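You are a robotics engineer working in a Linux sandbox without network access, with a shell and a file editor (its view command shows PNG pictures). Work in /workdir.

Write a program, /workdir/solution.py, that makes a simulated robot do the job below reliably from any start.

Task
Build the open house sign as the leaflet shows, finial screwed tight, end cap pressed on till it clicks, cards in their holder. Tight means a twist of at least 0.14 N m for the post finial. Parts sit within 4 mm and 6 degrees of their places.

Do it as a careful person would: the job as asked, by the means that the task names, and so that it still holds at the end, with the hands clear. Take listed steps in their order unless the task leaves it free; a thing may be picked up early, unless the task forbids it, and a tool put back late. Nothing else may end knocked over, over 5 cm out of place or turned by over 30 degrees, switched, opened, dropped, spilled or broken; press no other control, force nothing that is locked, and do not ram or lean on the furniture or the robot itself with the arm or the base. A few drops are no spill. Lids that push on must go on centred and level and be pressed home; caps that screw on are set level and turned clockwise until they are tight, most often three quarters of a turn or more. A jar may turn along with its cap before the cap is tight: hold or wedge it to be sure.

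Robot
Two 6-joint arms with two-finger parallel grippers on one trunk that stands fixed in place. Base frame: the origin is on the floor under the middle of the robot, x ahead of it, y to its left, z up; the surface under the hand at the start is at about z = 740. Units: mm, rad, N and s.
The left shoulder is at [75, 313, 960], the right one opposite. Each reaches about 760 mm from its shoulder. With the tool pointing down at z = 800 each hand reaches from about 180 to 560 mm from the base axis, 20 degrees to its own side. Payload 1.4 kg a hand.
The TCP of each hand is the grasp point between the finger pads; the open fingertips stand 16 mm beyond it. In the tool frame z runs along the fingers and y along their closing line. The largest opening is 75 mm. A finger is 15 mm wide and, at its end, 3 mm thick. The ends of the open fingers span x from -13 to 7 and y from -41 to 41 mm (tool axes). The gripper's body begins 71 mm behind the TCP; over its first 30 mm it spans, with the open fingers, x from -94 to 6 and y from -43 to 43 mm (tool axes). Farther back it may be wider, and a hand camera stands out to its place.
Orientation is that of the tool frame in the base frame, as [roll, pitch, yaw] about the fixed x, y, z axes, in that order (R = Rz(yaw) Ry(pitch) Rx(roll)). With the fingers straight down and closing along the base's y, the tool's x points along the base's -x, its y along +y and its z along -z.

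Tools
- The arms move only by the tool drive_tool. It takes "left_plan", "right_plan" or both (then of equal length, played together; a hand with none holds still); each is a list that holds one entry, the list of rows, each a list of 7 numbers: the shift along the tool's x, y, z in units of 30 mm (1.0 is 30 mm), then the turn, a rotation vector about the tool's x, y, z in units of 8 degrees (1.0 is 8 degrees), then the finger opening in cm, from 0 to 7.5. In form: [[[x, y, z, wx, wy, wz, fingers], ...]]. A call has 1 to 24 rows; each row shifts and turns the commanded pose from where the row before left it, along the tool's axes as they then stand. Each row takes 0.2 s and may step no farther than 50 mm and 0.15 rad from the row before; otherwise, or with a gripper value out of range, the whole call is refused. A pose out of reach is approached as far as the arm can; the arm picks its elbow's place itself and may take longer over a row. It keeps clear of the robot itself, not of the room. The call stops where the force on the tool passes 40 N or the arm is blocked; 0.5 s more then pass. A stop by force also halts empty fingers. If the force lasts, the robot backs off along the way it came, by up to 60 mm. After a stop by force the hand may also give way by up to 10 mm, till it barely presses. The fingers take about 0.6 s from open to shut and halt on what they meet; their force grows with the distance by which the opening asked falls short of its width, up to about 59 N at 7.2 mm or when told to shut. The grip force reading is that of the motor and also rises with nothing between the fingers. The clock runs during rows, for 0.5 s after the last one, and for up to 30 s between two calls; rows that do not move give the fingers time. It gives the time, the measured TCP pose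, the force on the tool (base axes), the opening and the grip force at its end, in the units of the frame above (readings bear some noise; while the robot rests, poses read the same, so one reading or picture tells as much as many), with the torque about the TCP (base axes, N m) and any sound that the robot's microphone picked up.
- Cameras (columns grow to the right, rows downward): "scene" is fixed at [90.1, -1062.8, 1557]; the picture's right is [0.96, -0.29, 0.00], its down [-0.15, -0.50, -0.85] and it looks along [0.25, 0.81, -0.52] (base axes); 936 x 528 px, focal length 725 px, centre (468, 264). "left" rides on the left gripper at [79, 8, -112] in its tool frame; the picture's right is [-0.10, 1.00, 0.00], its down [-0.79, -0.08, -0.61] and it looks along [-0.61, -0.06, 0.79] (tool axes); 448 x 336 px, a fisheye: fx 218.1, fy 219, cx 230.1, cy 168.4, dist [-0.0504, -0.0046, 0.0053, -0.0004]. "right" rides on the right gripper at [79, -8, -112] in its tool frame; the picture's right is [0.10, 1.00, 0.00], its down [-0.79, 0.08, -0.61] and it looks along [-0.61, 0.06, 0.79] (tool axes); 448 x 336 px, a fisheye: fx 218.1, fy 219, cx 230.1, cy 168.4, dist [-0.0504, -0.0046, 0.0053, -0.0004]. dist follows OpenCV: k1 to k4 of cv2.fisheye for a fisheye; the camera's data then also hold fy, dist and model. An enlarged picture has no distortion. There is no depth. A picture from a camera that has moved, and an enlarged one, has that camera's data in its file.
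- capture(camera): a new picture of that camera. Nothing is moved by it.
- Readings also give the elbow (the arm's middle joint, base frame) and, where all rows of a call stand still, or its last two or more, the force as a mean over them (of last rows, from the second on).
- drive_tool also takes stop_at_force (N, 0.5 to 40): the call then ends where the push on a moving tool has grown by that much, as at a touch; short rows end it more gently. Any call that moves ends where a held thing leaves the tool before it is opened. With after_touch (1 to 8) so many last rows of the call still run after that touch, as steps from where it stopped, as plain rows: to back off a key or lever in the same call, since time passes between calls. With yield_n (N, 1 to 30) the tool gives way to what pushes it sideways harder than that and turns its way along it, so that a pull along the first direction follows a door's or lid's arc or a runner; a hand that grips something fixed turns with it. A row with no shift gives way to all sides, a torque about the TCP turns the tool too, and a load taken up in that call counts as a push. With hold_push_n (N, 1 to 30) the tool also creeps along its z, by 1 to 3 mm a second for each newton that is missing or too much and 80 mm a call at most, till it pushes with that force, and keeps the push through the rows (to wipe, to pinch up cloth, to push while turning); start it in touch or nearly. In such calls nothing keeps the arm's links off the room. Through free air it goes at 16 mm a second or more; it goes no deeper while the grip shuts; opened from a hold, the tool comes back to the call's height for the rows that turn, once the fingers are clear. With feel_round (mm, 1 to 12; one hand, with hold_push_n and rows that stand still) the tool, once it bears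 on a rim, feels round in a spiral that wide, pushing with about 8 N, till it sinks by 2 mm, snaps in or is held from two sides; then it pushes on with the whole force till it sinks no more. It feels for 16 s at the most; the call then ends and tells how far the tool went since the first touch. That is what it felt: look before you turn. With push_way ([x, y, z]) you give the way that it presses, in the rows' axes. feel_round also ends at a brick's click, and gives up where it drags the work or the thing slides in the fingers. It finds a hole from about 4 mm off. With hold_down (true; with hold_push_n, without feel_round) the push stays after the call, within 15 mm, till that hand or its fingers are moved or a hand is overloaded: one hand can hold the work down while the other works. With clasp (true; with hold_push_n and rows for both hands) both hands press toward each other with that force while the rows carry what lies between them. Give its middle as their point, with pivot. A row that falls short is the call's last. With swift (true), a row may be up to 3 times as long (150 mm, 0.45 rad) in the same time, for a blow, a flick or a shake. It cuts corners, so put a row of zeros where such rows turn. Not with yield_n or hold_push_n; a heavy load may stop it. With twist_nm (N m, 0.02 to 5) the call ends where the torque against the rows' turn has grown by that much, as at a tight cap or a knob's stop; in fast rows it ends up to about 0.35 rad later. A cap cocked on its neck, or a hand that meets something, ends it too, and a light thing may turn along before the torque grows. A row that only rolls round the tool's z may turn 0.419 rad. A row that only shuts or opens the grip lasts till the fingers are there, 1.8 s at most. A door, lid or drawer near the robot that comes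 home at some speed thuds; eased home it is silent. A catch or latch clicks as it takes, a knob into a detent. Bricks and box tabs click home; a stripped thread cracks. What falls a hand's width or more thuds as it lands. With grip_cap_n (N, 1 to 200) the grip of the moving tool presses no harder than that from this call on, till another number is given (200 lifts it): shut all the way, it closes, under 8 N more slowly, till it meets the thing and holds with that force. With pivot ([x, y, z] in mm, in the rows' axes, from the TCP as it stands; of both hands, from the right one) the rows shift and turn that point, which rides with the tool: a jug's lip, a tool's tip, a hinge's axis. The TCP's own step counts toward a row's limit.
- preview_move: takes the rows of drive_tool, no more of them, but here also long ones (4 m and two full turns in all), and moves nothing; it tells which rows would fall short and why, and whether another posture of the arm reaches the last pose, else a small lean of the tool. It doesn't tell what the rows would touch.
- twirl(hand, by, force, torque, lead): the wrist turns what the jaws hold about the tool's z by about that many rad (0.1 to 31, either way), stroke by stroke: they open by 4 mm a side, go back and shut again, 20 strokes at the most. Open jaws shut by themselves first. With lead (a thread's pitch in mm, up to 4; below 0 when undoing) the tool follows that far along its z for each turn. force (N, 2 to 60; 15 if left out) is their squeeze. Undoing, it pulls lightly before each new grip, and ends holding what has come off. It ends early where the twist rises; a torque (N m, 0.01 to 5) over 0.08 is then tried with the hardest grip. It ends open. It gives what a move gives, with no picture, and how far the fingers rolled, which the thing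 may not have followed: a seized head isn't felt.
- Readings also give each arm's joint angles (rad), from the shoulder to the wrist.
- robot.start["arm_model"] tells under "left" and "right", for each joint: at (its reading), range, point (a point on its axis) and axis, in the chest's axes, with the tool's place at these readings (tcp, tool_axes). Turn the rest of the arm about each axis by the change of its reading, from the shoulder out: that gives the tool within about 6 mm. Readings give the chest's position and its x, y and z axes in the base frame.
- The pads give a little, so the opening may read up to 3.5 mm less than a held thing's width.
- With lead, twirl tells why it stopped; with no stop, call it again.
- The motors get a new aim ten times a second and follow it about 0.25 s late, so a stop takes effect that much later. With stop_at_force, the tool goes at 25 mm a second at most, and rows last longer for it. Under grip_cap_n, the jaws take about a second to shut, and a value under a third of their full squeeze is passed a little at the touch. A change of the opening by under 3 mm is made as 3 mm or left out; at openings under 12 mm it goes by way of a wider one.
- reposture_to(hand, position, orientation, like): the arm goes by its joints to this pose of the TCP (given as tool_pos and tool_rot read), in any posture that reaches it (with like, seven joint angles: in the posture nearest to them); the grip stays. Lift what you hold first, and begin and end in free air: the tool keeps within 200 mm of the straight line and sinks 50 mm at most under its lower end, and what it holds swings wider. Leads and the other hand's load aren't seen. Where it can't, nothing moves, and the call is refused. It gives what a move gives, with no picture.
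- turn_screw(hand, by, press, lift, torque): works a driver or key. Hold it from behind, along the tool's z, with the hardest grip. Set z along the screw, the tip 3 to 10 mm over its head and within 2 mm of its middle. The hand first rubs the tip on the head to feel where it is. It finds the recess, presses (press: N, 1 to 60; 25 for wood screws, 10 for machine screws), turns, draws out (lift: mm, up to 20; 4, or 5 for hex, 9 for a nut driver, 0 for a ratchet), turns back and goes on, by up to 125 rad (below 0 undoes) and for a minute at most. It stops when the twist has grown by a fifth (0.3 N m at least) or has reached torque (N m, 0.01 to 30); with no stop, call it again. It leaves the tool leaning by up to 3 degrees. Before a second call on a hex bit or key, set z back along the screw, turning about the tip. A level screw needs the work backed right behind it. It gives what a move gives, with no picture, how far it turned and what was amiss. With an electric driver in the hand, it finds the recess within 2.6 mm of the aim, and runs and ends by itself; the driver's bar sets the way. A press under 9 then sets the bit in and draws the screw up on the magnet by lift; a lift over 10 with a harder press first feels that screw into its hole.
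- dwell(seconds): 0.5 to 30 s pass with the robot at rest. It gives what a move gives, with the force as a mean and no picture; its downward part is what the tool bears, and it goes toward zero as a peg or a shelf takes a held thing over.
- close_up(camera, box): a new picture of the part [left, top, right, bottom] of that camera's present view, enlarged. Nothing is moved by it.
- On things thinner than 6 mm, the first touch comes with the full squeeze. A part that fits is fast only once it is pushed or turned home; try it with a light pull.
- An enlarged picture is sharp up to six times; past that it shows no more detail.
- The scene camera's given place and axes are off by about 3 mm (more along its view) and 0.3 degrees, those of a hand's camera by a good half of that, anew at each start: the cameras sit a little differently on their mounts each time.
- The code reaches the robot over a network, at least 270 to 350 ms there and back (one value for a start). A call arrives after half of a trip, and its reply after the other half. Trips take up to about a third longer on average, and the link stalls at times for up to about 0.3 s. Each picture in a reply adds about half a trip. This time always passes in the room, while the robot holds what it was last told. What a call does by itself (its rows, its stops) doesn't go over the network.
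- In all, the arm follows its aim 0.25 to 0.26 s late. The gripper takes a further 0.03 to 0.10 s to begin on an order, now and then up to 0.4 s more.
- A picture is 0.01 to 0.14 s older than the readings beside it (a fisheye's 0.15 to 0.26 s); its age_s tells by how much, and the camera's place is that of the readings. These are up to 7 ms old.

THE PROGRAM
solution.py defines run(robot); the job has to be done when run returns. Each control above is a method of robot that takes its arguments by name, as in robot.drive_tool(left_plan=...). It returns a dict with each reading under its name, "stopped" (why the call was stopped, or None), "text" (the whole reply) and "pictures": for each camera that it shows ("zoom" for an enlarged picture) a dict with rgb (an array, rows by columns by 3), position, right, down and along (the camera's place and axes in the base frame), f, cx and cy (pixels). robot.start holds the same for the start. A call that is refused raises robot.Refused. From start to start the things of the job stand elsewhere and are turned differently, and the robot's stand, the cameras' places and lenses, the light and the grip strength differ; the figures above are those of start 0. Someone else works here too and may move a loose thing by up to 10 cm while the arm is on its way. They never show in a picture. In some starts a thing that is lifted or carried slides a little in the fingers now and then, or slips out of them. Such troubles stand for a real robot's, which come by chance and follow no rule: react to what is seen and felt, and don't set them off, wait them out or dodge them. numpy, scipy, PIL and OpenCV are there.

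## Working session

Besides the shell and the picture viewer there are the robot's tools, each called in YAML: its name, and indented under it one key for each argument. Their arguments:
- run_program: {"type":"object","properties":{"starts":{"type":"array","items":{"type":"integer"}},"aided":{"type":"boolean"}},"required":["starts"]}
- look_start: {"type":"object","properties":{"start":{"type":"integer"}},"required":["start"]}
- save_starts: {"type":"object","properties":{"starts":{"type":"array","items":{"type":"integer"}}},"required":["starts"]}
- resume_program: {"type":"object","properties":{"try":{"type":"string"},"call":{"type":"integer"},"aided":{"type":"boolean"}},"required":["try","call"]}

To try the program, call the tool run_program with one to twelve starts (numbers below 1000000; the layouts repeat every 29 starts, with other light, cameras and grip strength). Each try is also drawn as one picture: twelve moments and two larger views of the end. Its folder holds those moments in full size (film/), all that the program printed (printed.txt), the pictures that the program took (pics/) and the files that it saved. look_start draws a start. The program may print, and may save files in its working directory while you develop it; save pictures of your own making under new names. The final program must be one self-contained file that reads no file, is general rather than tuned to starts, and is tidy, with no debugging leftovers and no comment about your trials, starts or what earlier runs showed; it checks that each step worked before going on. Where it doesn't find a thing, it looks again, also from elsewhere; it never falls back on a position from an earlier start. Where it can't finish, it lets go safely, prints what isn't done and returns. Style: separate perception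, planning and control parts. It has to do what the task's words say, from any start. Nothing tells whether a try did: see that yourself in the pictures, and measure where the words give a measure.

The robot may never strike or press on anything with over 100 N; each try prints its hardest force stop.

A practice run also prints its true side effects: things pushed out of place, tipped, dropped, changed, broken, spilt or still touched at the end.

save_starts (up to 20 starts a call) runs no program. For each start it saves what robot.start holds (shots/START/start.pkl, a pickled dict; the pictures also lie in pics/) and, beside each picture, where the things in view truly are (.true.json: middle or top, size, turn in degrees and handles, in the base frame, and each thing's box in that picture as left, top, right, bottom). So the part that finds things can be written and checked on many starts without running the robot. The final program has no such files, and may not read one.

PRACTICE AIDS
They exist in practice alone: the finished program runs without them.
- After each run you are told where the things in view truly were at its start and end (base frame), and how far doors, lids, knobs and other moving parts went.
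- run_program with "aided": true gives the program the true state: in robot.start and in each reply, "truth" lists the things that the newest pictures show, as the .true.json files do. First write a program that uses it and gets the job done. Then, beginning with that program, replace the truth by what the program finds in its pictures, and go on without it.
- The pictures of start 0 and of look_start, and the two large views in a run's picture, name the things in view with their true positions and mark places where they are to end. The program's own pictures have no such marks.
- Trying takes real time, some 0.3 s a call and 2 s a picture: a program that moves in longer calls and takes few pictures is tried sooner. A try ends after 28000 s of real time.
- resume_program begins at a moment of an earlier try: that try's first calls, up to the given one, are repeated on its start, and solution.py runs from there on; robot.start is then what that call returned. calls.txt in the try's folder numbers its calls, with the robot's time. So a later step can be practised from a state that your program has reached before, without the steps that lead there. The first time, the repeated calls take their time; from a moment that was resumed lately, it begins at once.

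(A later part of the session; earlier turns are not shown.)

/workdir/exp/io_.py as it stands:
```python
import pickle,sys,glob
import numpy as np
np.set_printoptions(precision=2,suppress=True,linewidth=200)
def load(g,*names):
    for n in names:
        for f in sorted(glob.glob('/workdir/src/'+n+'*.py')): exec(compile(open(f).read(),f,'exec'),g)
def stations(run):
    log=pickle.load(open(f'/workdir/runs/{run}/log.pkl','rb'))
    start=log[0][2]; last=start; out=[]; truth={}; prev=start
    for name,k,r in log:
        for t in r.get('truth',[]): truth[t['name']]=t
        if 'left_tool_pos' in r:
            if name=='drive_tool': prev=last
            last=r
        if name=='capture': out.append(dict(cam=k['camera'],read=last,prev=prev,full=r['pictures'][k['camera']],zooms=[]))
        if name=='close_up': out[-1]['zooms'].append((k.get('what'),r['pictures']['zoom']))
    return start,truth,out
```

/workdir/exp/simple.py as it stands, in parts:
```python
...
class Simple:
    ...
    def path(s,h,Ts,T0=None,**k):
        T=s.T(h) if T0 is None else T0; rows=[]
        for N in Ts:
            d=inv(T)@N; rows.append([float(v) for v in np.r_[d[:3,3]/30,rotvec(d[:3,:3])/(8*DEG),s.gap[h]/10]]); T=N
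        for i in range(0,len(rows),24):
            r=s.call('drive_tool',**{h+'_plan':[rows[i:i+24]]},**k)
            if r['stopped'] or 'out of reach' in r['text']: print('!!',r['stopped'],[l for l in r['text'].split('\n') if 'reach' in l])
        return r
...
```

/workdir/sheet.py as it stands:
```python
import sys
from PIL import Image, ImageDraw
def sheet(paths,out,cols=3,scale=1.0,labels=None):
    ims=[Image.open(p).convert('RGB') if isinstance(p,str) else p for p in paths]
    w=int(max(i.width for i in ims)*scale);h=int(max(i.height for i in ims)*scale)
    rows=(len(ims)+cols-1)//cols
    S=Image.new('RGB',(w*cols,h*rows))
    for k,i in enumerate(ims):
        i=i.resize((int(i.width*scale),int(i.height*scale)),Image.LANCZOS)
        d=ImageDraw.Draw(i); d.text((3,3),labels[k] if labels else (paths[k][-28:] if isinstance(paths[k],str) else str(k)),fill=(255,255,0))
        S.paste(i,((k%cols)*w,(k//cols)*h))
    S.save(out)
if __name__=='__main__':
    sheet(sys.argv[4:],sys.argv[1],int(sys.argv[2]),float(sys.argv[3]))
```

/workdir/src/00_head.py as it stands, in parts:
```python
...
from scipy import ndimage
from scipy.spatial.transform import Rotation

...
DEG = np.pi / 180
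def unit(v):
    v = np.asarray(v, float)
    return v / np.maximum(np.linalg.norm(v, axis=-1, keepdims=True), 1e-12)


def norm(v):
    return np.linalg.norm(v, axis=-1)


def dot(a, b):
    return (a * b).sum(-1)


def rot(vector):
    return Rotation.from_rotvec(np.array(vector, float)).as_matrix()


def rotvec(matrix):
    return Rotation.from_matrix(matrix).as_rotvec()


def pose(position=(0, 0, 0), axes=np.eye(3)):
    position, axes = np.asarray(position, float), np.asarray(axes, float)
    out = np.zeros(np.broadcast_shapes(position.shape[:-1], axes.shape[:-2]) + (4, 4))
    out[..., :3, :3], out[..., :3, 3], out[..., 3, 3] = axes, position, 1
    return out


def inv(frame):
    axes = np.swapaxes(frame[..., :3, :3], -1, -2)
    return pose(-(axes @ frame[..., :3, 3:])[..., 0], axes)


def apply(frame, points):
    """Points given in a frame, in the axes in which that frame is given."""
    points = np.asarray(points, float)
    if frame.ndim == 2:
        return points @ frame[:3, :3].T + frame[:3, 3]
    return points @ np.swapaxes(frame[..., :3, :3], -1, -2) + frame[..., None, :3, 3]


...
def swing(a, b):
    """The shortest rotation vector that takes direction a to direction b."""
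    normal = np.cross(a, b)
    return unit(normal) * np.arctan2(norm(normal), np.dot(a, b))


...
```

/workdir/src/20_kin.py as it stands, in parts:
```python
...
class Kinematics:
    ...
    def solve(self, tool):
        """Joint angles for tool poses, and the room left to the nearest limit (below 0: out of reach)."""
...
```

View /workdir/v/a.png

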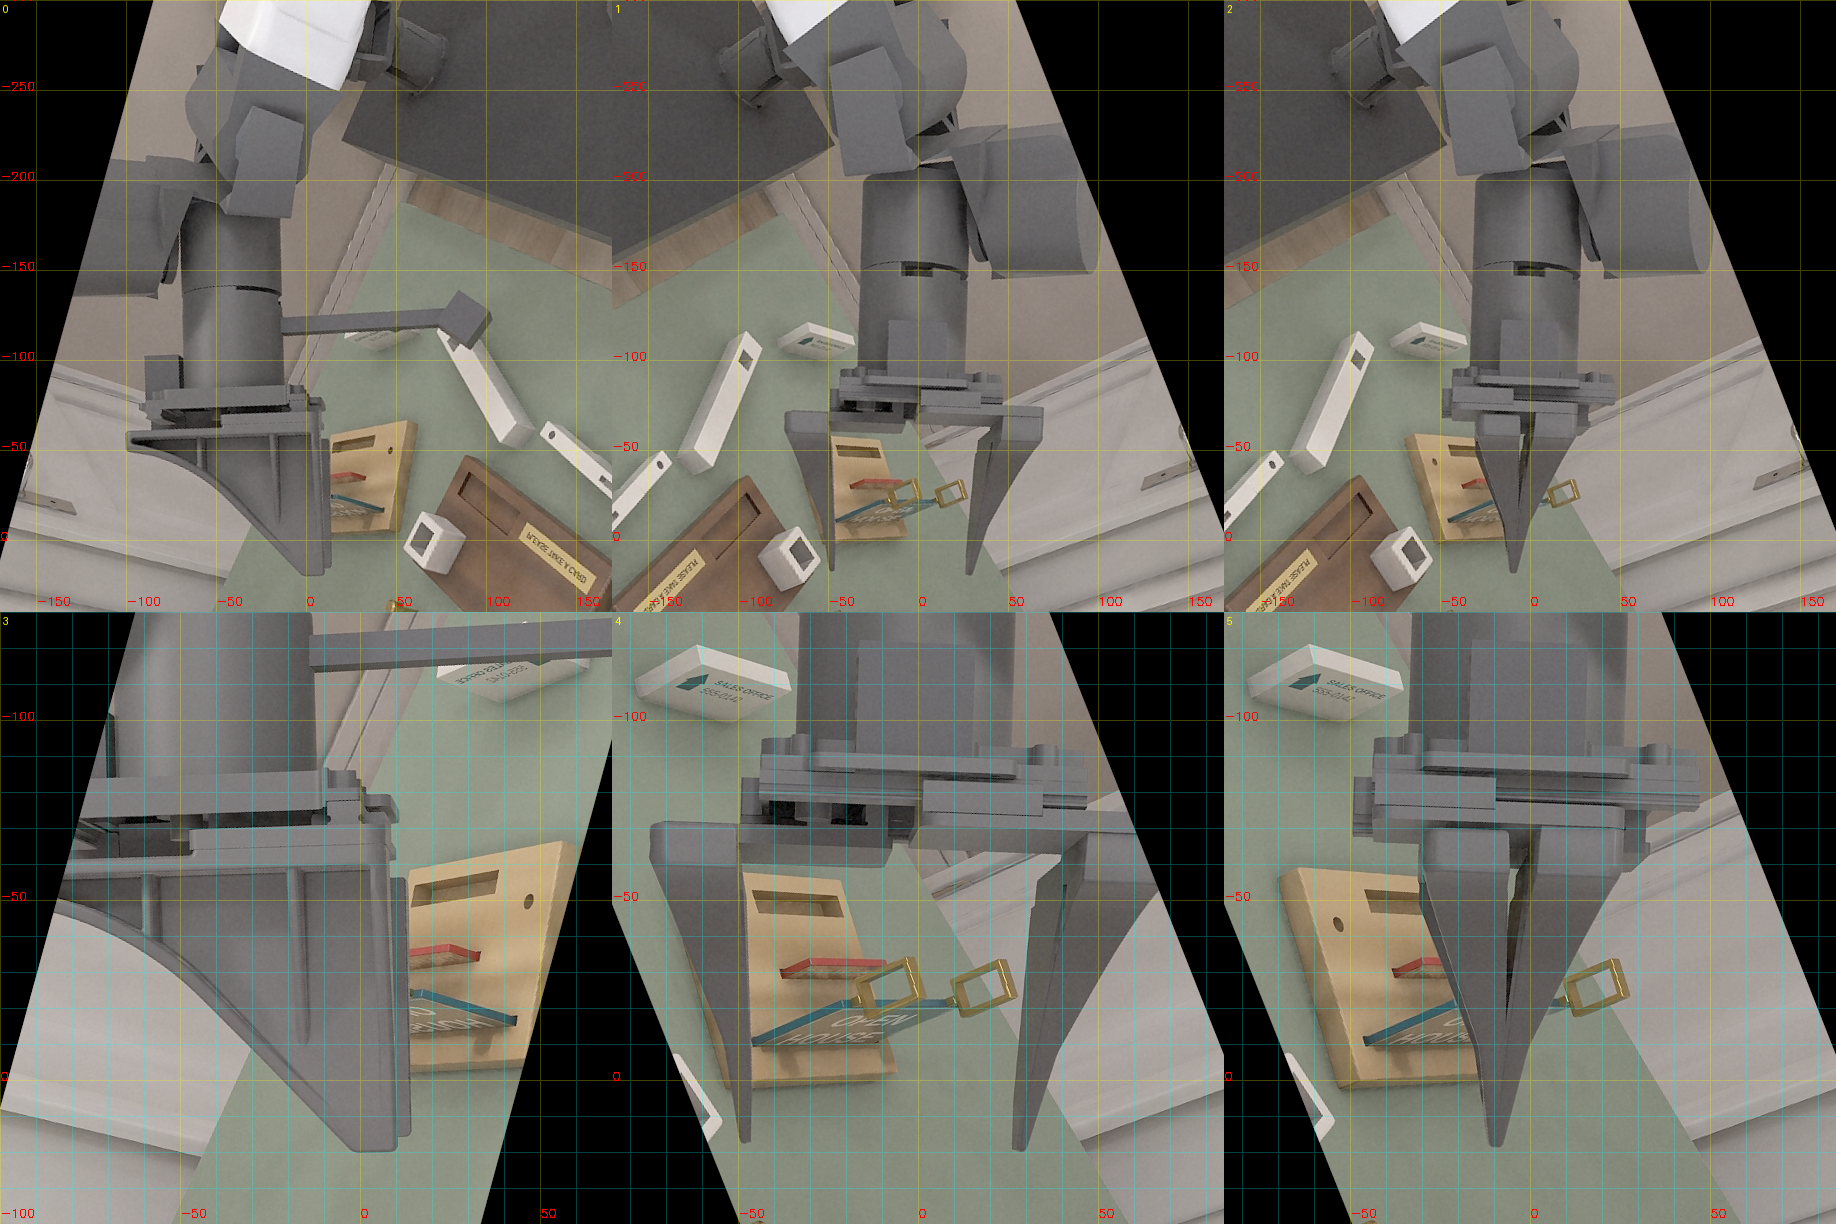

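View /workdir/v/b.png

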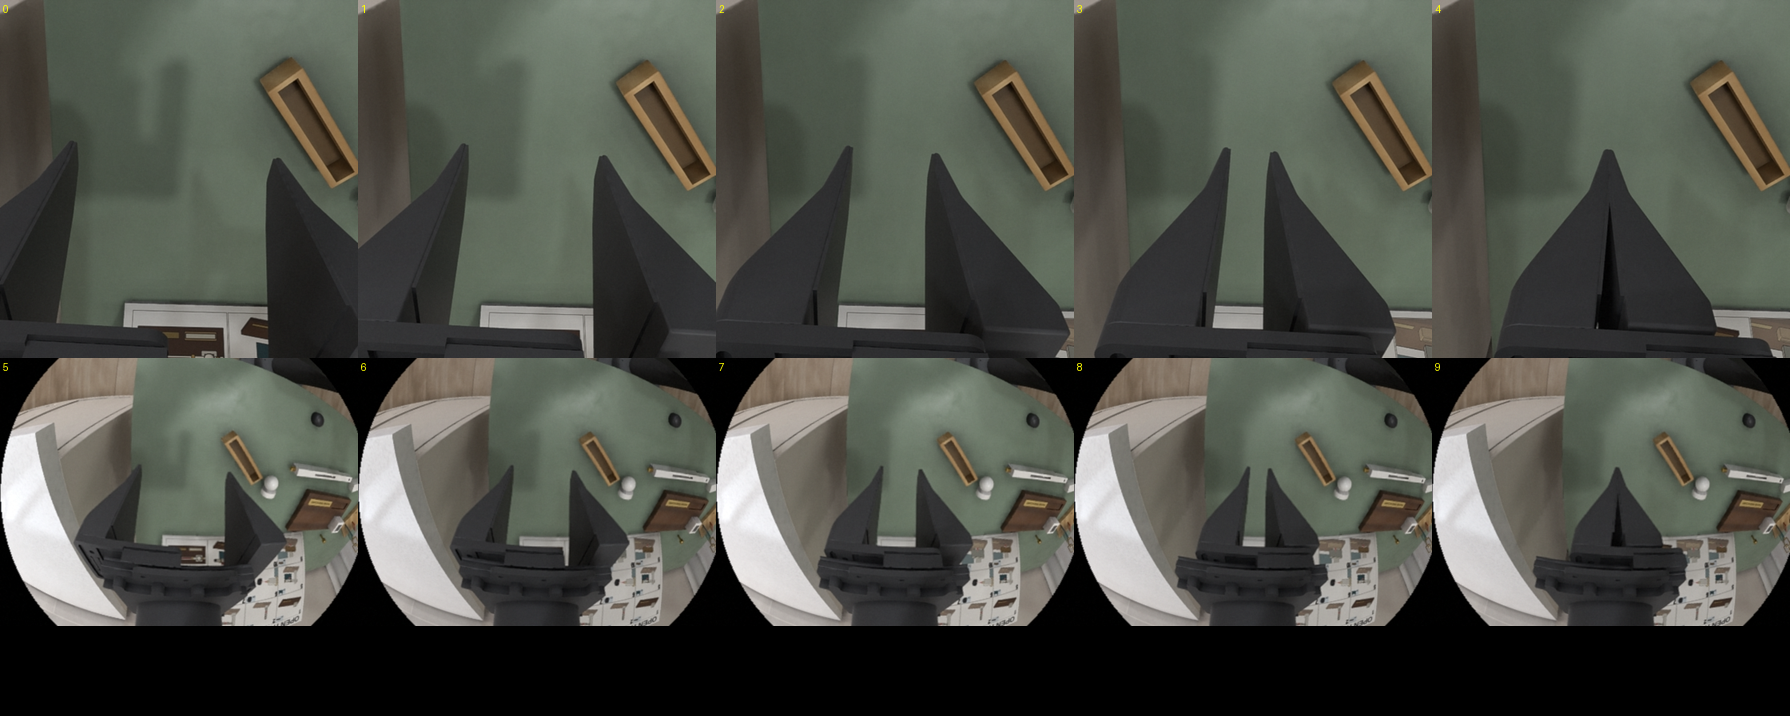

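```bash
cd /workdir; cat >> src/00_head.py <<'EOF'
def screw(twist):
    """The small motion of a frame for a twist given in its own axes."""
    twist = np.asarray(twist, float)
    return pose(twist[..., :3], rot(twist[..., 3:]))


def unscrew(frame):
    return np.r_[frame[:3, 3], rotvec(frame[:3, :3])]


def adjoint(frame):
    """Takes a twist in a frame's own axes to the axes in which that frame is given."""
    out = np.kron(np.eye(2), frame[:3, :3])
    out[:3, 3:] = np.cross(frame[:3, 3], frame[:3, :3].T).T
    return out


def spread(mm, degrees):
    """A covariance of twists from standard deviations (one for all axes, or one for each)."""
    return np.diag(np.r_[np.ones(3) * mm, np.ones(3) * degrees * DEG] ** 2)


def in_own_axes(frame, covariance):
    back = np.kron(np.eye(2), frame[:3, :3].T)
    return back @ covariance @ back.T


EOF
cat > src/10_shape.py <<'EOF'
# ======================================================================================
# Models: shapes
# ======================================================================================

GREEN, WHITE, BROWN, TAN, BRASS, TEAL, RED, BLACK, LABEL, ANY = range(10)


def corners(low, high):
    return np.array(list(itertools.product(*zip(low, high))), float)


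def circle(count):
    angles = (np.arange(count) + 0.5) * 2 * np.pi / count
    return np.stack([np.cos(angles), np.sin(angles), 0 * angles], 1)


def carve(low, high, cut_low, cut_high):
    """The boxes that remain of a box when another is cut out of it."""
    if (cut_low >= high).any() or (cut_high <= low).any():
        return [(low, high)]
    low, high, rest = low.copy(), high.copy(), []
    for k in (2, 0, 1):
        if cut_low[k] > low[k]:
            rest.append((low.copy(), np.where(np.arange(3) == k, cut_low, high)))
            low[k] = cut_low[k]
        if cut_high[k] < high[k]:
            rest.append((np.where(np.arange(3) == k, cut_high, low), high.copy()))
            high[k] = cut_high[k]
    return rest


class Shape:
    """A rigid thing: convex solids, which hide and touch, and points on its edges, which are seen.

    An edge point is a row of: place, tangent, the normals of both faces, fillet radius, edge number.
    """

    STEP = 0.8

    def __init__(self):
        self.planes, self.first, self.paints = np.zeros((0, 4)), [], []
        self.vertices, self.edges = np.zeros((0, 3)), np.zeros((0, 14))
        self.rods, self.domes, self.count = [], [], 0

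    def solid(self, points, paint):
        planes = np.unique(ConvexHull(points).equations.round(5), axis=0)
        self.first.append(len(self.planes))
        self.planes = np.vstack([self.planes, planes])
        self.paints.append(paint)
        self.vertices = np.vstack([self.vertices, points])
        self.low, self.high = self.vertices.min(0), self.vertices.max(0)
        self.middle = (self.low + self.high) / 2
        self.radius = norm(self.vertices - self.middle).max()
        return self

    @staticmethod
    def rows(points, tangents, normal_a, normal_b, fillet, number):
        columns = np.broadcast_arrays(points, tangents, normal_a, normal_b)
        return np.hstack([*columns, np.tile([fillet, number], (len(points), 1))])

    def edge(self, points, tangents, normal_a, normal_b, fillet=0.0):
        self.count += 1
        self.edges = np.vstack([self.edges, self.rows(points, tangents, normal_a, normal_b, fillet, self.count)])

    def line(self, start, end, normal_a, normal_b, fillet=0.0):
        way, length = unit(end - start), norm(end - start)
        along = np.arange(fillet + 0.7, length - fillet - 0.5, self.STEP)
        self.edge(start + along[:, None] * way, way, normal_a, normal_b, fillet)

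    def block(self, low, high, paint, fillet=0.0, pockets=()):
        """A box; a pocket is a box cut out of it, open where it reaches a face."""
        low, high = np.array(low, float), np.array(high, float)
        boxes, eye = [(low, high)], np.eye(3)
        for cut in [None, *pockets]:
            ends = np.array([low, high] if cut is None else cut, float)
            for k, a, b in itertools.product(range(3), (0, 1), (0, 1)):
                i, j = (k + 1) % 3, (k + 2) % 3
                open_i, open_j = ends[a, i] == (low, high)[a][i], ends[b, j] == (low, high)[b][j]
                if cut is None or not (open_i and open_j):
                    at = ends[a, i] * eye[i] + ends[b, j] * eye[j]
                    self.line(at + ends[0, k] * eye[k], at + ends[1, k] * eye[k],
                              eye[i] * (1 if open_i == a else -1), eye[j] * (1 if open_j == b else -1),
                              fillet if cut is None else 0.0)
            if cut is not None:
                boxes = [piece for box in boxes for piece in carve(*box, *ends)]
        for box in boxes:
            self.solid(corners(*box), paint)
        return self

    def sticker(self, low, high, paint, normal):
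        """A printed rectangle on a face."""
        points = np.unique(corners(low, high), axis=0)
        for a, b in ((0, 1), (1, 3), (3, 2), (2, 0)):
            self.line(points[a], points[b], normal, normal)
        return self.solid(np.vstack([points - 0.2 * normal, points + 0.02 * normal]), paint)

    def ring(self, frame, radius, normal_a, normal_b, fillet=0.0):
        """A circle round a frame's z; the faces' normals are given as (outward, along z)."""
        out = circle(int(2 * np.pi * radius / self.STEP)) @ frame[:3, :3].T
        axis = frame[:3, 2]
        for arc in np.array_split(out, 4):
            self.edge(frame[:3, 3] + radius * arc, np.cross(axis, arc), normal_a[0] * arc + normal_a[1] * axis,
                      normal_b[0] * arc + normal_b[1] * axis, fillet)
        return self

    def hole(self, at, normal, radius):
        return self.ring(pose(at, rot(swing(Z, normal))), radius, (0, np.sign(normal.sum())), (-1, 0))

    def rod(self, frame, profile, paint, fillet=0.0):
        """A convex turned piece round a frame's z; the profile lists (radius, height) upward."""
        profile = np.array(profile, float)
        steps = unit(np.diff(profile, axis=0))
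        normals = [(0, -1), *zip(steps[:, 1], -steps[:, 0]), (0, 1)]
        for k, (radius, height) in enumerate(profile):
            self.ring(frame @ pose(height * Z), radius, normals[k], normals[k + 1], fillet)
            if k and radius == profile[k - 1, 0]:
                self.rods.append((frame, radius, np.arange(profile[k - 1, 1] + 0.7, height - 0.5, self.STEP)))
        return self.solid(apply(frame, np.vstack([r * circle(14) + h * Z for r, h in profile])), paint)

    def dome(self, centre, radii, paint):
        """An ellipsoid."""
        self.domes.append((np.array(centre, float), np.array(radii, float)))
        globe = [np.cos(a) * circle(12) + np.sin(a) * Z for a in np.linspace(-1.35, 1.35, 7)]
        return self.solid(centre + np.vstack(globe) * radii, paint)

    def wedge(self, points, paint):
        """The convex hull of points, with its sharp edges."""
        hull = ConvexHull(points)
        for a, neighbours in enumerate(hull.neighbors):
            for b in neighbours[neighbours > a]:
                if hull.equations[a, :3] @ hull.equations[b, :3] < 0.9:
                    ends = hull.points[np.intersect1d(hull.simplices[a], hull.simplices[b])]
                    self.line(*ends, hull.equations[a, :3], hull.equations[b, :3])
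        return self.solid(hull.points, paint)

    def rims(self, eye):
        """Edge points where the round faces turn away from an eye."""
        rows = []
        for frame, radius, heights in self.rods:
            seen = apply(inv(frame), eye)
            for side in (-1, 1) if norm(seen[:2]) > radius else ():
                angle = np.arctan2(seen[1], seen[0]) + side * np.arccos(radius / norm(seen[:2]))
                out = frame[:3, :2] @ (np.cos(angle), np.sin(angle))
                points = frame[:3, 3] + radius * out + heights[:, None] * frame[:3, 2]
                sight = unit(eye - points)
                rows.append(self.rows(points, frame[:3, 2], out + sight, out - sight, 0, -1 - len(rows)))
        for centre, radii in self.domes:
            seen = (eye - centre) / radii
            near = min(1 / norm(seen), 1.0)
            around = circle(int(2 * np.pi * radii.max() / self.STEP)) @ rot(swing(Z, unit(seen))).T
            for arc in np.array_split(around, 6):
                out = near * unit(seen) + np.sqrt(1 - near ** 2) * arc
                points, normals = centre + out * radii, unit(out / radii)
                sight = unit(eye - points)
                rows.append(self.rows(points, np.cross(normals, sight), normals + sight, normals - sight, 0,
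                                      -1 - len(rows)))
        return rows

    def outline(self, eye):
        """Edge points that face an eye: places as if sharp, true places, tangents, blur and edge numbers."""
        rows = np.vstack([self.edges, *self.rims(eye)])
        sight = unit(eye - rows[:, :3])
        facing = np.stack([dot(rows[:, 6:9], sight), dot(rows[:, 9:12], sight)])
        keep = facing.max(0) > 0.02
        rows, sight, crease = rows[keep], sight[keep], facing.min(0)[keep] > 0.02
        sharp, tangents, both, fillet = rows[:, :3], rows[:, 3:6], rows[:, 6:9] + rows[:, 9:12], rows[:, 12:13]
        out = unit(np.cross(tangents, sight))
        out = np.where(crease[:, None], unit(both), out * np.sign(dot(out, both))[:, None])
        return sharp, sharp + fillet * (out - both), tangents, fillet[:, 0] * np.where(crease, 0.4, 0.06), rows[:, 13]

    def cast(self, eye, rays):
        """How far unit rays from an eye go till they hit the shape, and the paint there."""
        far, paint = np.full(len(rays), np.inf), np.full(len(rays), ANY)
        with np.errstate(divide="ignore", invalid="ignore"):
            a, b = (self.low - eye) / rays, (self.high - eye) / rays
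            near = np.flatnonzero(np.maximum(np.minimum(a, b).max(1), 0) < np.maximum(a, b).min(1))
            if len(near):
                slope = self.planes[:, :3] @ rays[near].T
                cross = -(self.planes[:, :3] @ eye + self.planes[:, 3] + 0.04)[:, None] / slope
                enter = np.maximum.reduceat(np.where(slope < 0, cross, -np.inf), self.first)
                leave = np.minimum.reduceat(np.where(slope >= 0, cross, np.inf), self.first)
                enter[~((enter < leave) & (enter > 0))] = np.inf
                far[near], paint[near] = enter.min(0), np.array(self.paints)[enter.argmin(0)]
        return far, paint

    def distance(self, points):
        """A lower bound of the distance from points to the shape; below 0 inside it."""
        heights = self.planes[:, :3] @ points.T + self.planes[:, 3:]
        return np.maximum.reduceat(heights, self.first).min(0)


EOF
sed -i 's/^from scipy.spatial.transform import Rotation/from scipy.spatial import ConvexHull\nfrom scipy.spatial.transform import Rotation/' src/00_head.py
cat > exp/pm.py <<'EOF'
PAR=dict(
 base=dict(h=22,f=2.5,sx=-85,sy=25,so=23,sf=2.5,si=14.7,rx0=-109.7,rx1=-10.3,ry0=-52.7,ry1=-25.3,rz=16,lx0=5,lx1=115,ly0=-50,ly1=-32,lz=0.1,top=56),
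 rack=dict(f=1.5,cx0=-73,cx1=18,cy0=-50,cy1=-35,hx=55,hy=-30,hr=4.5,cz=4),
 post=dict(f=1,m0=156,m1=178,mw=8.3,sr=2.8,L=200),
 arm=dict(f=1,tl=57,tw=7.5,t0=-22,t1=0,L=185,s0=42,s1=129,sw=3.2,sz=-8,hx=-40,hr=4.3,sr=5,sc=-14,sl=10,ch=1.5),
 peg=dict(r=3.7,h=26,c=2,ch=2,tc=1,th=1.5),
 panel=dict(h=80,t=2.5,lx=52,lw=4.5,iw=9.5,z0=85,z1=88,z2=120,f=0.7,ow=12.5,top=123),
 rider=dict(f=0.5,t=2.5),
 holder=dict(f=1,ix=45.5,iy=8,iz=3),
 cards=dict(f=0.5,t=6.5,h=51,l=44.5),
 cap=dict(h=14,d=5,r=15),
 finial=dict(r=16,h=11,R=16,c=26,hr=3,f=0.5))
def make(n,**o):
    p=type('P',(),{**PAR[n],**o}); S=Shape()
    if n=='base':
        S.block((-130,-65,0),(130,65,p.h),BROWN,p.f,[((p.rx0,p.ry0,p.rz),(p.rx1,p.ry1,p.h))])
        S.block((p.sx-p.so,p.sy-p.so,p.h-4),(p.sx+p.so,p.sy+p.so,p.top),WHITE,p.sf,[((p.sx-p.si,p.sy-p.si,p.h-4),(p.sx+p.si,p.sy+p.si,p.top))])
        S.sticker((p.lx0,p.ly0,p.h+p.lz),(p.lx1,p.ly1,p.h+p.lz),LABEL,Z)
    if n=='rack':
        S.block((-80,-65,0),(80,65,18),TAN,p.f,[((p.cx0,p.cy0,p.cz),(p.cx1,p.cy1,18))]).hole((p.hx,p.hy,18),Z,p.hr)
    if n=='post':
        S.block((-14,-14,0),(14,14,p.L),WHITE,p.f,[((-14,-p.mw,p.m0),(14,p.mw,p.m1))]).rod(pose(),[(p.sr,p.L),(p.sr,210),(2,211)],BRASS)
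    if n=='arm':
        S.block((0,-8,-28),(p.L,8,0),WHITE,p.f,[((p.s0,-p.sw,p.sz),(p.s1,p.sw,0))]).block((-p.tl,-p.tw,p.t0),(2,p.tw,p.t1),WHITE,p.f).hole((p.hx,0,p.t1),Z,p.hr)
        S.rod(pose((p.L,0,p.sc),rot(Y*np.pi/2)),[(p.sr,0),(p.sr,p.sl-p.ch),(p.sr-p.ch,p.sl)],BRASS)
    if n=='peg':
        S.rod(pose(),[(p.r-p.tc,0),(p.r,p.th),(p.r,p.h)],BRASS).rod(pose(),[(8,p.h),(8,40-p.ch),(8-p.c,40)],BRASS)
    if n=='panel':
        S.block((-65,-p.t,0),(65,p.t,p.h),TEAL,.5)
        for x in (-p.lx,p.lx):
            S.block((x-p.lw,-p.ow,p.z0),(x+p.lw,p.ow,p.top),BRASS,p.f,[((x-p.lw,-p.iw,p.z1),(x+p.lw,p.iw,p.z2))]).solid(corners((x-4,-2.5,p.h),(x+4,2.5,p.z0)),BRASS)
    if n=='rider': S.block((-42,-p.t,0),(42,p.t,32),RED,p.f)
    if n=='holder': S.block((-49,-13,0),(49,13,28),TAN,p.f,[((-p.ix,-p.iy,p.iz),(p.ix,p.iy,28))])
    if n=='cards': S.block((-p.l,-p.t,0),(p.l,p.t,p.h),WHITE,p.f)
    if n=='cap': S.rod(pose(),[(p.r,0),(p.r,p.h)],BLACK).dome((0,0,p.h),(p.r,p.r,p.d),BLACK)
    if n=='finial': S.rod(pose(),[(p.r,0),(p.r,p.h)],WHITE,p.f).dome((0,0,p.c),(p.R,)*3,WHITE).hole((0,0,0),-Z,p.hr)
    return S
NAMES={'sign base':'base','sign parts rack':'rack','sign post':'post','sign arm':'arm','brass locking peg':'peg','hanging sign panel':'panel','rider strip':'rider','card holder':'holder','sales card pack':'cards','arm end cap':'cap','post finial':'finial'}
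def true_pose(t,shape):
    n=NAMES[t['name']]; R=rot(Z*t['yaw']*DEG); c=np.array(t['centre'])
    if n=='post': R=R@rot(-Y*np.pi/2)
    if n=='finial': R=R@rot(X*t['tilt']*DEG)
    T=pose(c,R)@pose(-shape.middle)
    if n not in('panel','rider'): T[2,3]+=740-apply(T,shape.vertices)[:,2].min()
    else: T[2,3]=t['foot_top_z'][0]
    return T
def gripper(gap):
    S=Shape()
    for s in (-1,1):
        for pts in ([(6,0,16),(-5,0,16),(6,3,16),(-5,3,16),(6.5,0,-8),(6.5,6.5,-8),(-28,0,-8),(-28,6.5,-8)],[(6.5,0,-8),(6.5,6.5,-8),(-28,0,-8),(-28,6.5,-8),(7,2,-66),(7,25,-66),(7,25,-54),(-85,2,-66),(-85,25,-66),(-73,25,-54)]):
            S.wedge((np.array(pts,float)+(0,gap/2,0))*(1,s,1),BLACK)
    S.solid(corners((-94,-gap/2-26,-74),(8,gap/2+26,-62)),BLACK).solid(corners((-94,-48,-90),(11,48,-70)),BLACK).solid(corners((-74,-30,-200),(-14,30,-90)),BLACK)
    return S
EOF
cat > src/30_view.py <<'EOF'
# ======================================================================================
# Perception: pictures and colours
# ======================================================================================

# For each paint: its log red/green and log blue/green beyond those of the table (mean and
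# covariance), and the range of its brightness as a multiple of the table's.
PALETTE = {
    GREEN: ((0.0, 0.0), (0.03, 0.04, 0.0), (0.3, 1.6)),
    WHITE: ((0.15, 0.14), (0.06, 0.06, 0.5), (0.6, 4.0)),
    BROWN: ((0.5, -0.1), (0.12, 0.1, -0.3), (0.15, 1.2)),
    TAN: ((0.4, -0.35), (0.08, 0.15, -0.3), (0.3, 2.2)),
    BRASS: ((0.4, -0.7), (0.12, 0.25, -0.3), (0.3, 2.5)),
    TEAL: ((-0.35, 0.25), (0.25, 0.12, -0.5), (0.2, 1.4)),
    RED: ((1.2, 0.05), (0.3, 0.12, 0.0), (0.3, 1.5)),
    BLACK: ((0.15, 0.22), (0.08, 0.08, 0.3), (0.1, 0.8)),
    LABEL: ((0.3, -0.35), (0.06, 0.12, -0.3), (0.7, 2.5)),
}


def tone(rgb):
    """Log red/green, log blue/green and log brightness."""
    logs = np.log(rgb + np.float32(4))
    return np.stack([logs[..., 0] - logs[..., 1], logs[..., 2] - logs[..., 1], np.log(rgb.mean(-1) + 4)], -1)


class Picture:
    """A picture with its lens; points are given in the camera's frame."""

    def __init__(self, data, table_tone=None):
        self.rgb = np.asarray(data["rgb"], np.float32)
        self.size = np.array(self.rgb.shape[1::-1])
        self.focal = np.array([data["f"], data.get("fy", data["f"])])
        self.centre = np.array([data["cx"], data["cy"]]) - 0.5
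        self.bulge = np.r_[data["dist"][::-1], 1] if data.get("model") == "fisheye" else None
        self.read_pose = pose(data["position"], Rotation.from_matrix(
            np.array([data["right"], data["down"], data["along"]]).T).as_matrix())
        self.table_tone = self.find_table_tone(table_tone)

    def find_table_tone(self, expected):
        """The tone of the green table top, against which the other colours are judged."""
        tones = tone(cv2.resize(self.rgb, None, fx=0.2, fy=0.2, interpolation=cv2.INTER_AREA)).reshape(-1, 3)
        tones = tones[tones[:, 2] > min(np.log(45), np.median(tones[:, 2]) - 0.01)]
        if expected is None:
            greenness = -1.5 * tones[:, 0] - 0.5 * tones[:, 1] - np.abs(tones[:, 0] - tones[:, 1]) / 4
            expected = np.median(tones[greenness >= np.percentile(greenness, 92)], 0)
        green = norm(tones[:, :2] - expected[:2]) < 0.06
        if green.mean() < 0.04:
            return np.r_[expected[:2], np.log(105)]
        return np.r_[np.median(tones[green, :2], 0), np.percentile(tones[green, 2], 65)]

    def likeness(self, rgb, paints):
        """From 0 to 1: how well colours agree with paints."""
        table = np.array([np.concatenate(PALETTE[p]) for p in range(ANY)] + [[0, 0, 99, 99, 0, 1e-3, 1e3]], np.float32)
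        mean_a, mean_b, wide_a, wide_b, tie, darkest, brightest = np.moveaxis(table[paints], -1, 0)
        tones = tone(rgb) - self.table_tone.astype(np.float32)
        a, b = (tones[..., 0] - mean_a) / wide_a, (tones[..., 1] - mean_b) / wide_b
        shade = np.maximum(np.maximum(np.log(darkest) - tones[..., 2], tones[..., 2] - np.log(brightest)), 0)
        misfit = (a * a + b * b - 2 * tie * a * b) / (1 - tie * tie) + (shade / 0.12) ** 2
        return 1 / (1 + (misfit / 9) ** 2)

    def project(self, points):
        if self.bulge is None:
            flat = points[..., :2] / np.maximum(points[..., 2:], 1e-3)
        else:
            angle = np.arctan2(norm(points[..., :2]), points[..., 2])
            flat = unit(points[..., :2]) * (angle * np.polyval(self.bulge, np.minimum(angle, 1.6) ** 2))[..., None]
        return flat * self.focal + self.centre

    def rays(self, pixels):
        flat = (pixels - self.centre) / self.focal
        if self.bulge is None:
            return unit(np.concatenate([flat, np.ones_like(flat[..., :1])], -1))
        angles = np.linspace(0, 1.6, 200)
        angle = np.interp(norm(flat), angles * np.polyval(self.bulge, angles ** 2), angles)[..., None]
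        return np.concatenate([unit(flat) * np.sin(angle), np.cos(angle)], -1)

    def shows(self, pixels, margin=4):
        inside = ((pixels > margin) & (pixels < self.size - 1 - margin)).all(-1)
        return inside if self.bulge is None else inside & (norm((pixels - self.centre) / self.focal) < 0.98)

    def colours(self, pixels):
        """The colours at an array (rows by columns by 2) of pixels."""
        return cv2.remap(self.rgb, pixels.astype(np.float32), None, cv2.INTER_LINEAR, borderMode=cv2.BORDER_REPLICATE)


def cast(things, rays):
    """Distance and paint of the first hit along rays; things are (shape, pose in the camera's frame)."""
    far, paint = np.full(len(rays), np.inf), np.full(len(rays), ANY)
    for shape, frame in things:
        reach, colour = shape.cast(inv(frame)[:3, 3], rays @ frame[:3, :3])
        paint, far = np.where(reach < far, colour, paint), np.minimum(far, reach)
    return far, paint


# ======================================================================================
# Perception: fitting a shape's edges to pictures
# ======================================================================================

class Probes:
    """The visible edge points of a shape, each with the picture's best edges across it.

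    gain: how far each point moves across its edge (pixels) for a twist of the shape.
    offsets, merits: where the candidate edges lie and how well they suit (0 to 1).
    """

    CANDIDATES = 4

    def __init__(self, picture, shape, frame, others, covariance, most):
        sharp, points, tangents, blur, numbers = shape.outline(inv(frame)[:3, 3])
        seen = apply(frame, points)
        pixels = picture.project(seen)
        along = picture.project(apply(frame, points + shape.STEP * tangents)) - pixels
        length = norm(along) * (picture.shows(pixels) & (seen[:, 2] > 20))
        self.spacing = max(3.0, length.sum() / most)
        pick = np.flatnonzero(np.diff(np.floor(np.cumsum(length) / self.spacing), prepend=0) > 0)
        sharp = apply(frame, sharp[pick])
        across = unit(along[pick]) @ np.array([[0, 1], [-1, 0]])
        slopes = np.stack([dot(picture.project(seen[pick] + 0.1 * axis) - pixels[pick], across) / 0.1
                           for axis in np.eye(3)], -1)
        aside = unit(slopes) * np.maximum(0.9, 2 / np.maximum(norm(slopes), 0.1))[:, None]
        far, paint = cast([(shape, frame), *others], unit(np.vstack([sharp, sharp - aside, sharp + aside])))
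        far, paint = far.reshape(3, -1), paint.reshape(3, -1)
        free = (far[0] > norm(sharp) - 0.6) & (far[1:].min(0) > norm(sharp) - 25)
        pick, slopes = pick[free], slopes[free]
        self.count = len(pick)
        self.pixels, self.across, self.paints, self.numbers = pixels[pick], across[free], paint[1:, free], numbers[pick]
        own = slopes @ frame[:3, :3]
        self.gain = np.hstack([own, np.cross(points[pick], own)])
        self.plain = self.paints[0] != self.paints[1]
        self.noise = np.hypot(np.where(self.plain, 0.4, 0.55), norm(slopes) * np.hypot(blur[pick], 0.08))
        self.pick = pick
        if self.count:
            doubt = np.sqrt(np.maximum(dot(self.gain @ covariance, self.gain), 0))
            self.search(picture, int(np.clip(3 * np.percentile(doubt, 90) + 4, 6, 90)))

    def search(self, picture, reach):
        steps = np.arange(-reach - 4, reach + 5)
        line = self.pixels[:, None] + steps[:, None] * self.across[:, None]
        along = self.across[:, None] @ np.array([[0, -1.3], [1.3, 0]])
        before, middle, after = (picture.colours(line + k * along) for k in (-1, 0, 1))
        profile = (before + middle + after) / 3
        slope = norm(ndimage.gaussian_filter1d(profile, 0.9, axis=1, order=1))
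        sideways = norm(ndimage.uniform_filter1d(after - before, 3, axis=1)) / 2.6
        contrast = slope / (profile.mean(-1) + 40)
        merit = contrast ** 2 / (contrast ** 2 + 0.025 ** 2) / (1 + (sideways / (0.45 * slope + 0.3)) ** 4)
        smooth = ndimage.uniform_filter1d(profile, 2, axis=1)
        left, top, right = slope[:, 3:-5], slope[:, 4:-4], slope[:, 5:-3]
        merit = merit[:, 4:-4] * ((top > left) & (top >= right)) * picture.shows(line[:, 4:-4], 2)
        merit *= top / (ndimage.maximum_filter1d(top, 7, axis=1) + 1e-6)
        for colours, paints in ((smooth[:, 2:-6], self.paints[0]), (smooth[:, 7:-1], self.paints[1])):
            merit *= 0.15 + 0.85 * picture.likeness(colours, paints[:, None])
        peaks = steps[4:-4] + np.clip(0.5 * (right - left) / np.maximum(2 * top - left - right, 1e-6), -0.5, 0.5)
        best = np.argsort(-merit * (1 - 0.3 * np.abs(steps[4:-4]) / reach), axis=1)[:, :self.CANDIDATES]
        self.offsets, self.merits = np.take_along_axis(peaks, best, 1), np.take_along_axis(merit, best, 1)

    def pull(self, moves, slack):
        """For moves of the points (pixels): the support that each finds, and the way to that edge."""
        gaps = self.offsets - moves[..., None]
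        support = self.merits * np.exp(-0.5 * gaps ** 2 / (slack ** 2 + (2 * self.noise[:, None]) ** 2))
        best = support.argmax(-1)[..., None]
        return np.take_along_axis(support, best, -1)[..., 0], np.take_along_axis(gaps, best, -1)[..., 0]

    def weights(self):
        """Inverse variances; points of one edge share much of their error."""
        _, edge, counts = np.unique(self.numbers, return_inverse=True, return_counts=True)
        return 1 / (self.noise ** 2 * (1 + counts[edge] / 4))

    def best_twist(self, mean, covariance):
        """The best supported twist, climbing from many guesses drawn from a Gaussian belief."""
        values, vectors = np.linalg.eigh(covariance)
        root = vectors * np.sqrt(np.maximum(values, 0))
        gain, start, weights = self.gain @ root, self.gain @ mean, self.weights()
        worth = np.where(self.plain, 1.0, 0.6)
        worth *= min(1.0, 80 / worth.sum())

        def fittest(guesses, slack, count):
            scores = self.pull(start + guesses @ gain.T, slack)[0] @ worth - 0.5 * dot(guesses, guesses)
            return guesses[np.argsort(-scores)[:count]]

        doubt = np.sqrt(dot(gain, gain).mean())
        guesses, slack = np.linalg.lstsq(root, -mean, rcond=1e-6)[0][None], min(doubt / 4, 10.0)
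        if doubt > 1:
            drawn = np.random.default_rng(0).normal(size=(int(min(60 * doubt, 1500)), 6))
            guesses = np.vstack([guesses, fittest(drawn * np.linspace(0.5, 1.4, len(drawn))[:, None], slack, 24)])
        for slack in [*np.geomspace(slack + 0.5, 0.5, 10), 0, 0]:
            support, gaps = self.pull(start + guesses @ gain.T, slack)
            weighted = gain.T * (support * weights / (1 + (slack / 4 / self.noise) ** 2))[:, None]
            guesses = guesses + np.linalg.solve(weighted @ gain + np.eye(6),
                                                weighted @ gaps[..., None] - guesses[..., None])[..., 0]
        return mean + root @ fittest(guesses, 0, 1)[0]

    def evidence(self, twist, slack=0.0):
        """Information matrix and vector of the edges found near a twist, and the share that is found."""
        moves = self.gain @ twist
        support, gaps = self.pull(moves, slack)
        weighted = self.gain.T * (support * self.weights())
        worth = np.where(self.plain, 1.0, 0.3)
        return weighted @ self.gain, weighted @ (moves + gaps), support @ worth / worth.sum()


EOF
cat > exp/g1.py <<'EOF'
import sys,time; sys.path.insert(0,'/workdir/exp'); sys.path.insert(0,'/workdir')
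from io_ import *
load(globals(),'00','10','20','30'); exec(open('/workdir/exp/pm.py').read())
from sheet import sheet
from PIL import Image
SH={n:make(n) for n in PAR}
def rT(r,h): return pose(r[h+'_tool_pos'],Rotation.from_euler('xyz',r[h+'_tool_rot']).as_matrix())
def draw(pic,prs,sc=2):
    im=cv2.resize(pic.rgb.astype('u1'),None,fx=sc,fy=sc,interpolation=cv2.INTER_CUBIC)
    for p in prs:
        if not p.count: continue
        s,g=p.pull(np.zeros(p.count),0)
        for u,v in zip(p.pixels,s): cv2.circle(im,tuple(int(x) for x in ((u+.5)*sc-.5)*16),16,(0,255,0) if v>.4 else (255,0,255),-1,cv2.LINE_AA,4)
    return Image.fromarray(im)
GR=gripper(75)
def joint(prs,maps):
    P=Probes.__new__(Probes); ok=[(p,m,i) for i,(p,m) in enumerate(zip(prs,maps)) if p.count]
    P.gain=np.vstack([p.gain@m for p,m,i in ok]); P.numbers=np.concatenate([p.numbers+1000*i for p,m,i in ok])
    for a in ('offsets','merits','noise','plain'): setattr(P,a,np.concatenate([getattr(p,a) for p,m,i in ok]))
    P.count=len(P.gain); return P
def world(tr):
    W={NAMES[k]:true_pose(t,SH[NAMES[k]]) for k,t in tr.items() if k in NAMES}
    return W
TABLE=Shape().solid(corners((-400,-260,-30),(400,260,0)),GREEN)
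def others(W,n,C,M): return [(SH[k],inv(C)@T) for k,T in W.items() if k!=n]+[(TABLE,inv(C)@W['base'])]+([(GR,inv(M))] if M is not None else [])
def locate(pics,W,C,M,cov,names):
    for it,cv in enumerate([cov,cov/25,cov/400]):
        prs=[];maps=[]
        for pic in pics:
            for n in names:
                A=-adjoint(inv(W[n])@C); prs.append(Probes(pic,SH[n],inv(C)@W[n],others(W,n,C,M),A@cv@A.T,250 if n=='base' else 70)); maps.append(A)
        J=joint(prs,maps); t=J.best_twist(np.zeros(6),cv); C=C@screw(t)
    return C,J.evidence(t)[2]
if __name__=='__main__':
  DB={}; ims=[]
  for run in ['006_start0','006_start8','006_start11']:
    st,tr,S=stations(run); W=world(tr); sc=[]
    for i,s in enumerate(S):
        s['P']=Picture(s.pop('full')); s['Z']=[(NAMES[n],Picture(p,s['P'].table_tone)) for n,p in s.pop('zooms')]
        C=s['P'].read_pose
        if s['cam']=='scene': M=None; cov=spread(4,.4)
        else:
            M=inv(rT(s['read'],s['cam']))@C; A=adjoint(inv(M)); cov=A@spread(6,3)@A.T
        s['M']=M; s['C'],q=locate([s['P']],W,C,M,cov,['base','post','arm','rack','holder','cards']); sc.append(q)
        if i%12==0: 
            p=s['Z'][0][1] if i else dict(s['Z'])['base']; ims.append(draw(p,[Probes(p,SH[n],inv(s['C'])@W[n],others(W,n,s['C'],M),spread(0,0),300) for n in W],1).crop((0 if i else 244,0,448 if i else 692,448)))
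        for p in [s['P']]+[z[1] for z in s['Z']]: p.rgb=p.rgb.astype('u1')
    print(np.array(sc)); DB[run]=(W,[{**s,'P':vars(s['P']),'Z':[(n,vars(p)) for n,p in s['Z']]} for s in S],st)
  pickle.dump(DB,open('/workdir/exp/db.pkl','wb')); sheet(ims,'/workdir/v/a.png',5,.9)
EOF
export OMP_NUM_THREADS=1 OPENBLAS_NUM_THREADS=1; time python3 exp/g1.py
```

```text
[0.62 0.73 0.7  0.68 0.65 0.64 0.6  0.66 0.67 0.74 0.68 0.7  0.59 0.7  0.68 0.61 0.72 0.59 0.72 0.76 0.75 0.69 0.63 0.67 0.68 0.72 0.71 0.72 0.71 0.71 0.68 0.64 0.71 0.73 0.71 0.7  0.7  0.68 0.64
 0.68 0.73 0.63 0.72 0.68 0.64 0.64 0.61 0.62 0.72]
[0.63 0.72 0.62 0.68 0.67 0.6  0.6  0.71 0.67 0.7  0.55 0.76 0.63 0.64 0.62 0.76 0.72 0.72 0.74 0.68 0.64 0.7  0.68 0.64 0.64 0.69 0.73 0.66 0.68 0.7  0.69 0.68 0.74 0.72 0.65 0.74 0.7  0.71 0.66
 0.69 0.6  0.71 0.64 0.7  0.71 0.68 0.61 0.61 0.57]
[0.58 0.66 0.66 0.63 0.65 0.61 0.56 0.69 0.64 0.66 0.66 0.69 0.55 0.62 0.55 0.62 0.69 0.7  0.72 0.68 0.61 0.64 0.68 0.65 0.67 0.66 0.69 0.63 0.69 0.61 0.69 0.74 0.59 0.63 0.63 0.61 0.61 0.65 0.65
 0.6  0.59 0.54 0.67 0.62 0.5  0.65 0.58 0.6  0.61]
real	0m18.267s
user	0m16.785s
sys	0m1.449s
```

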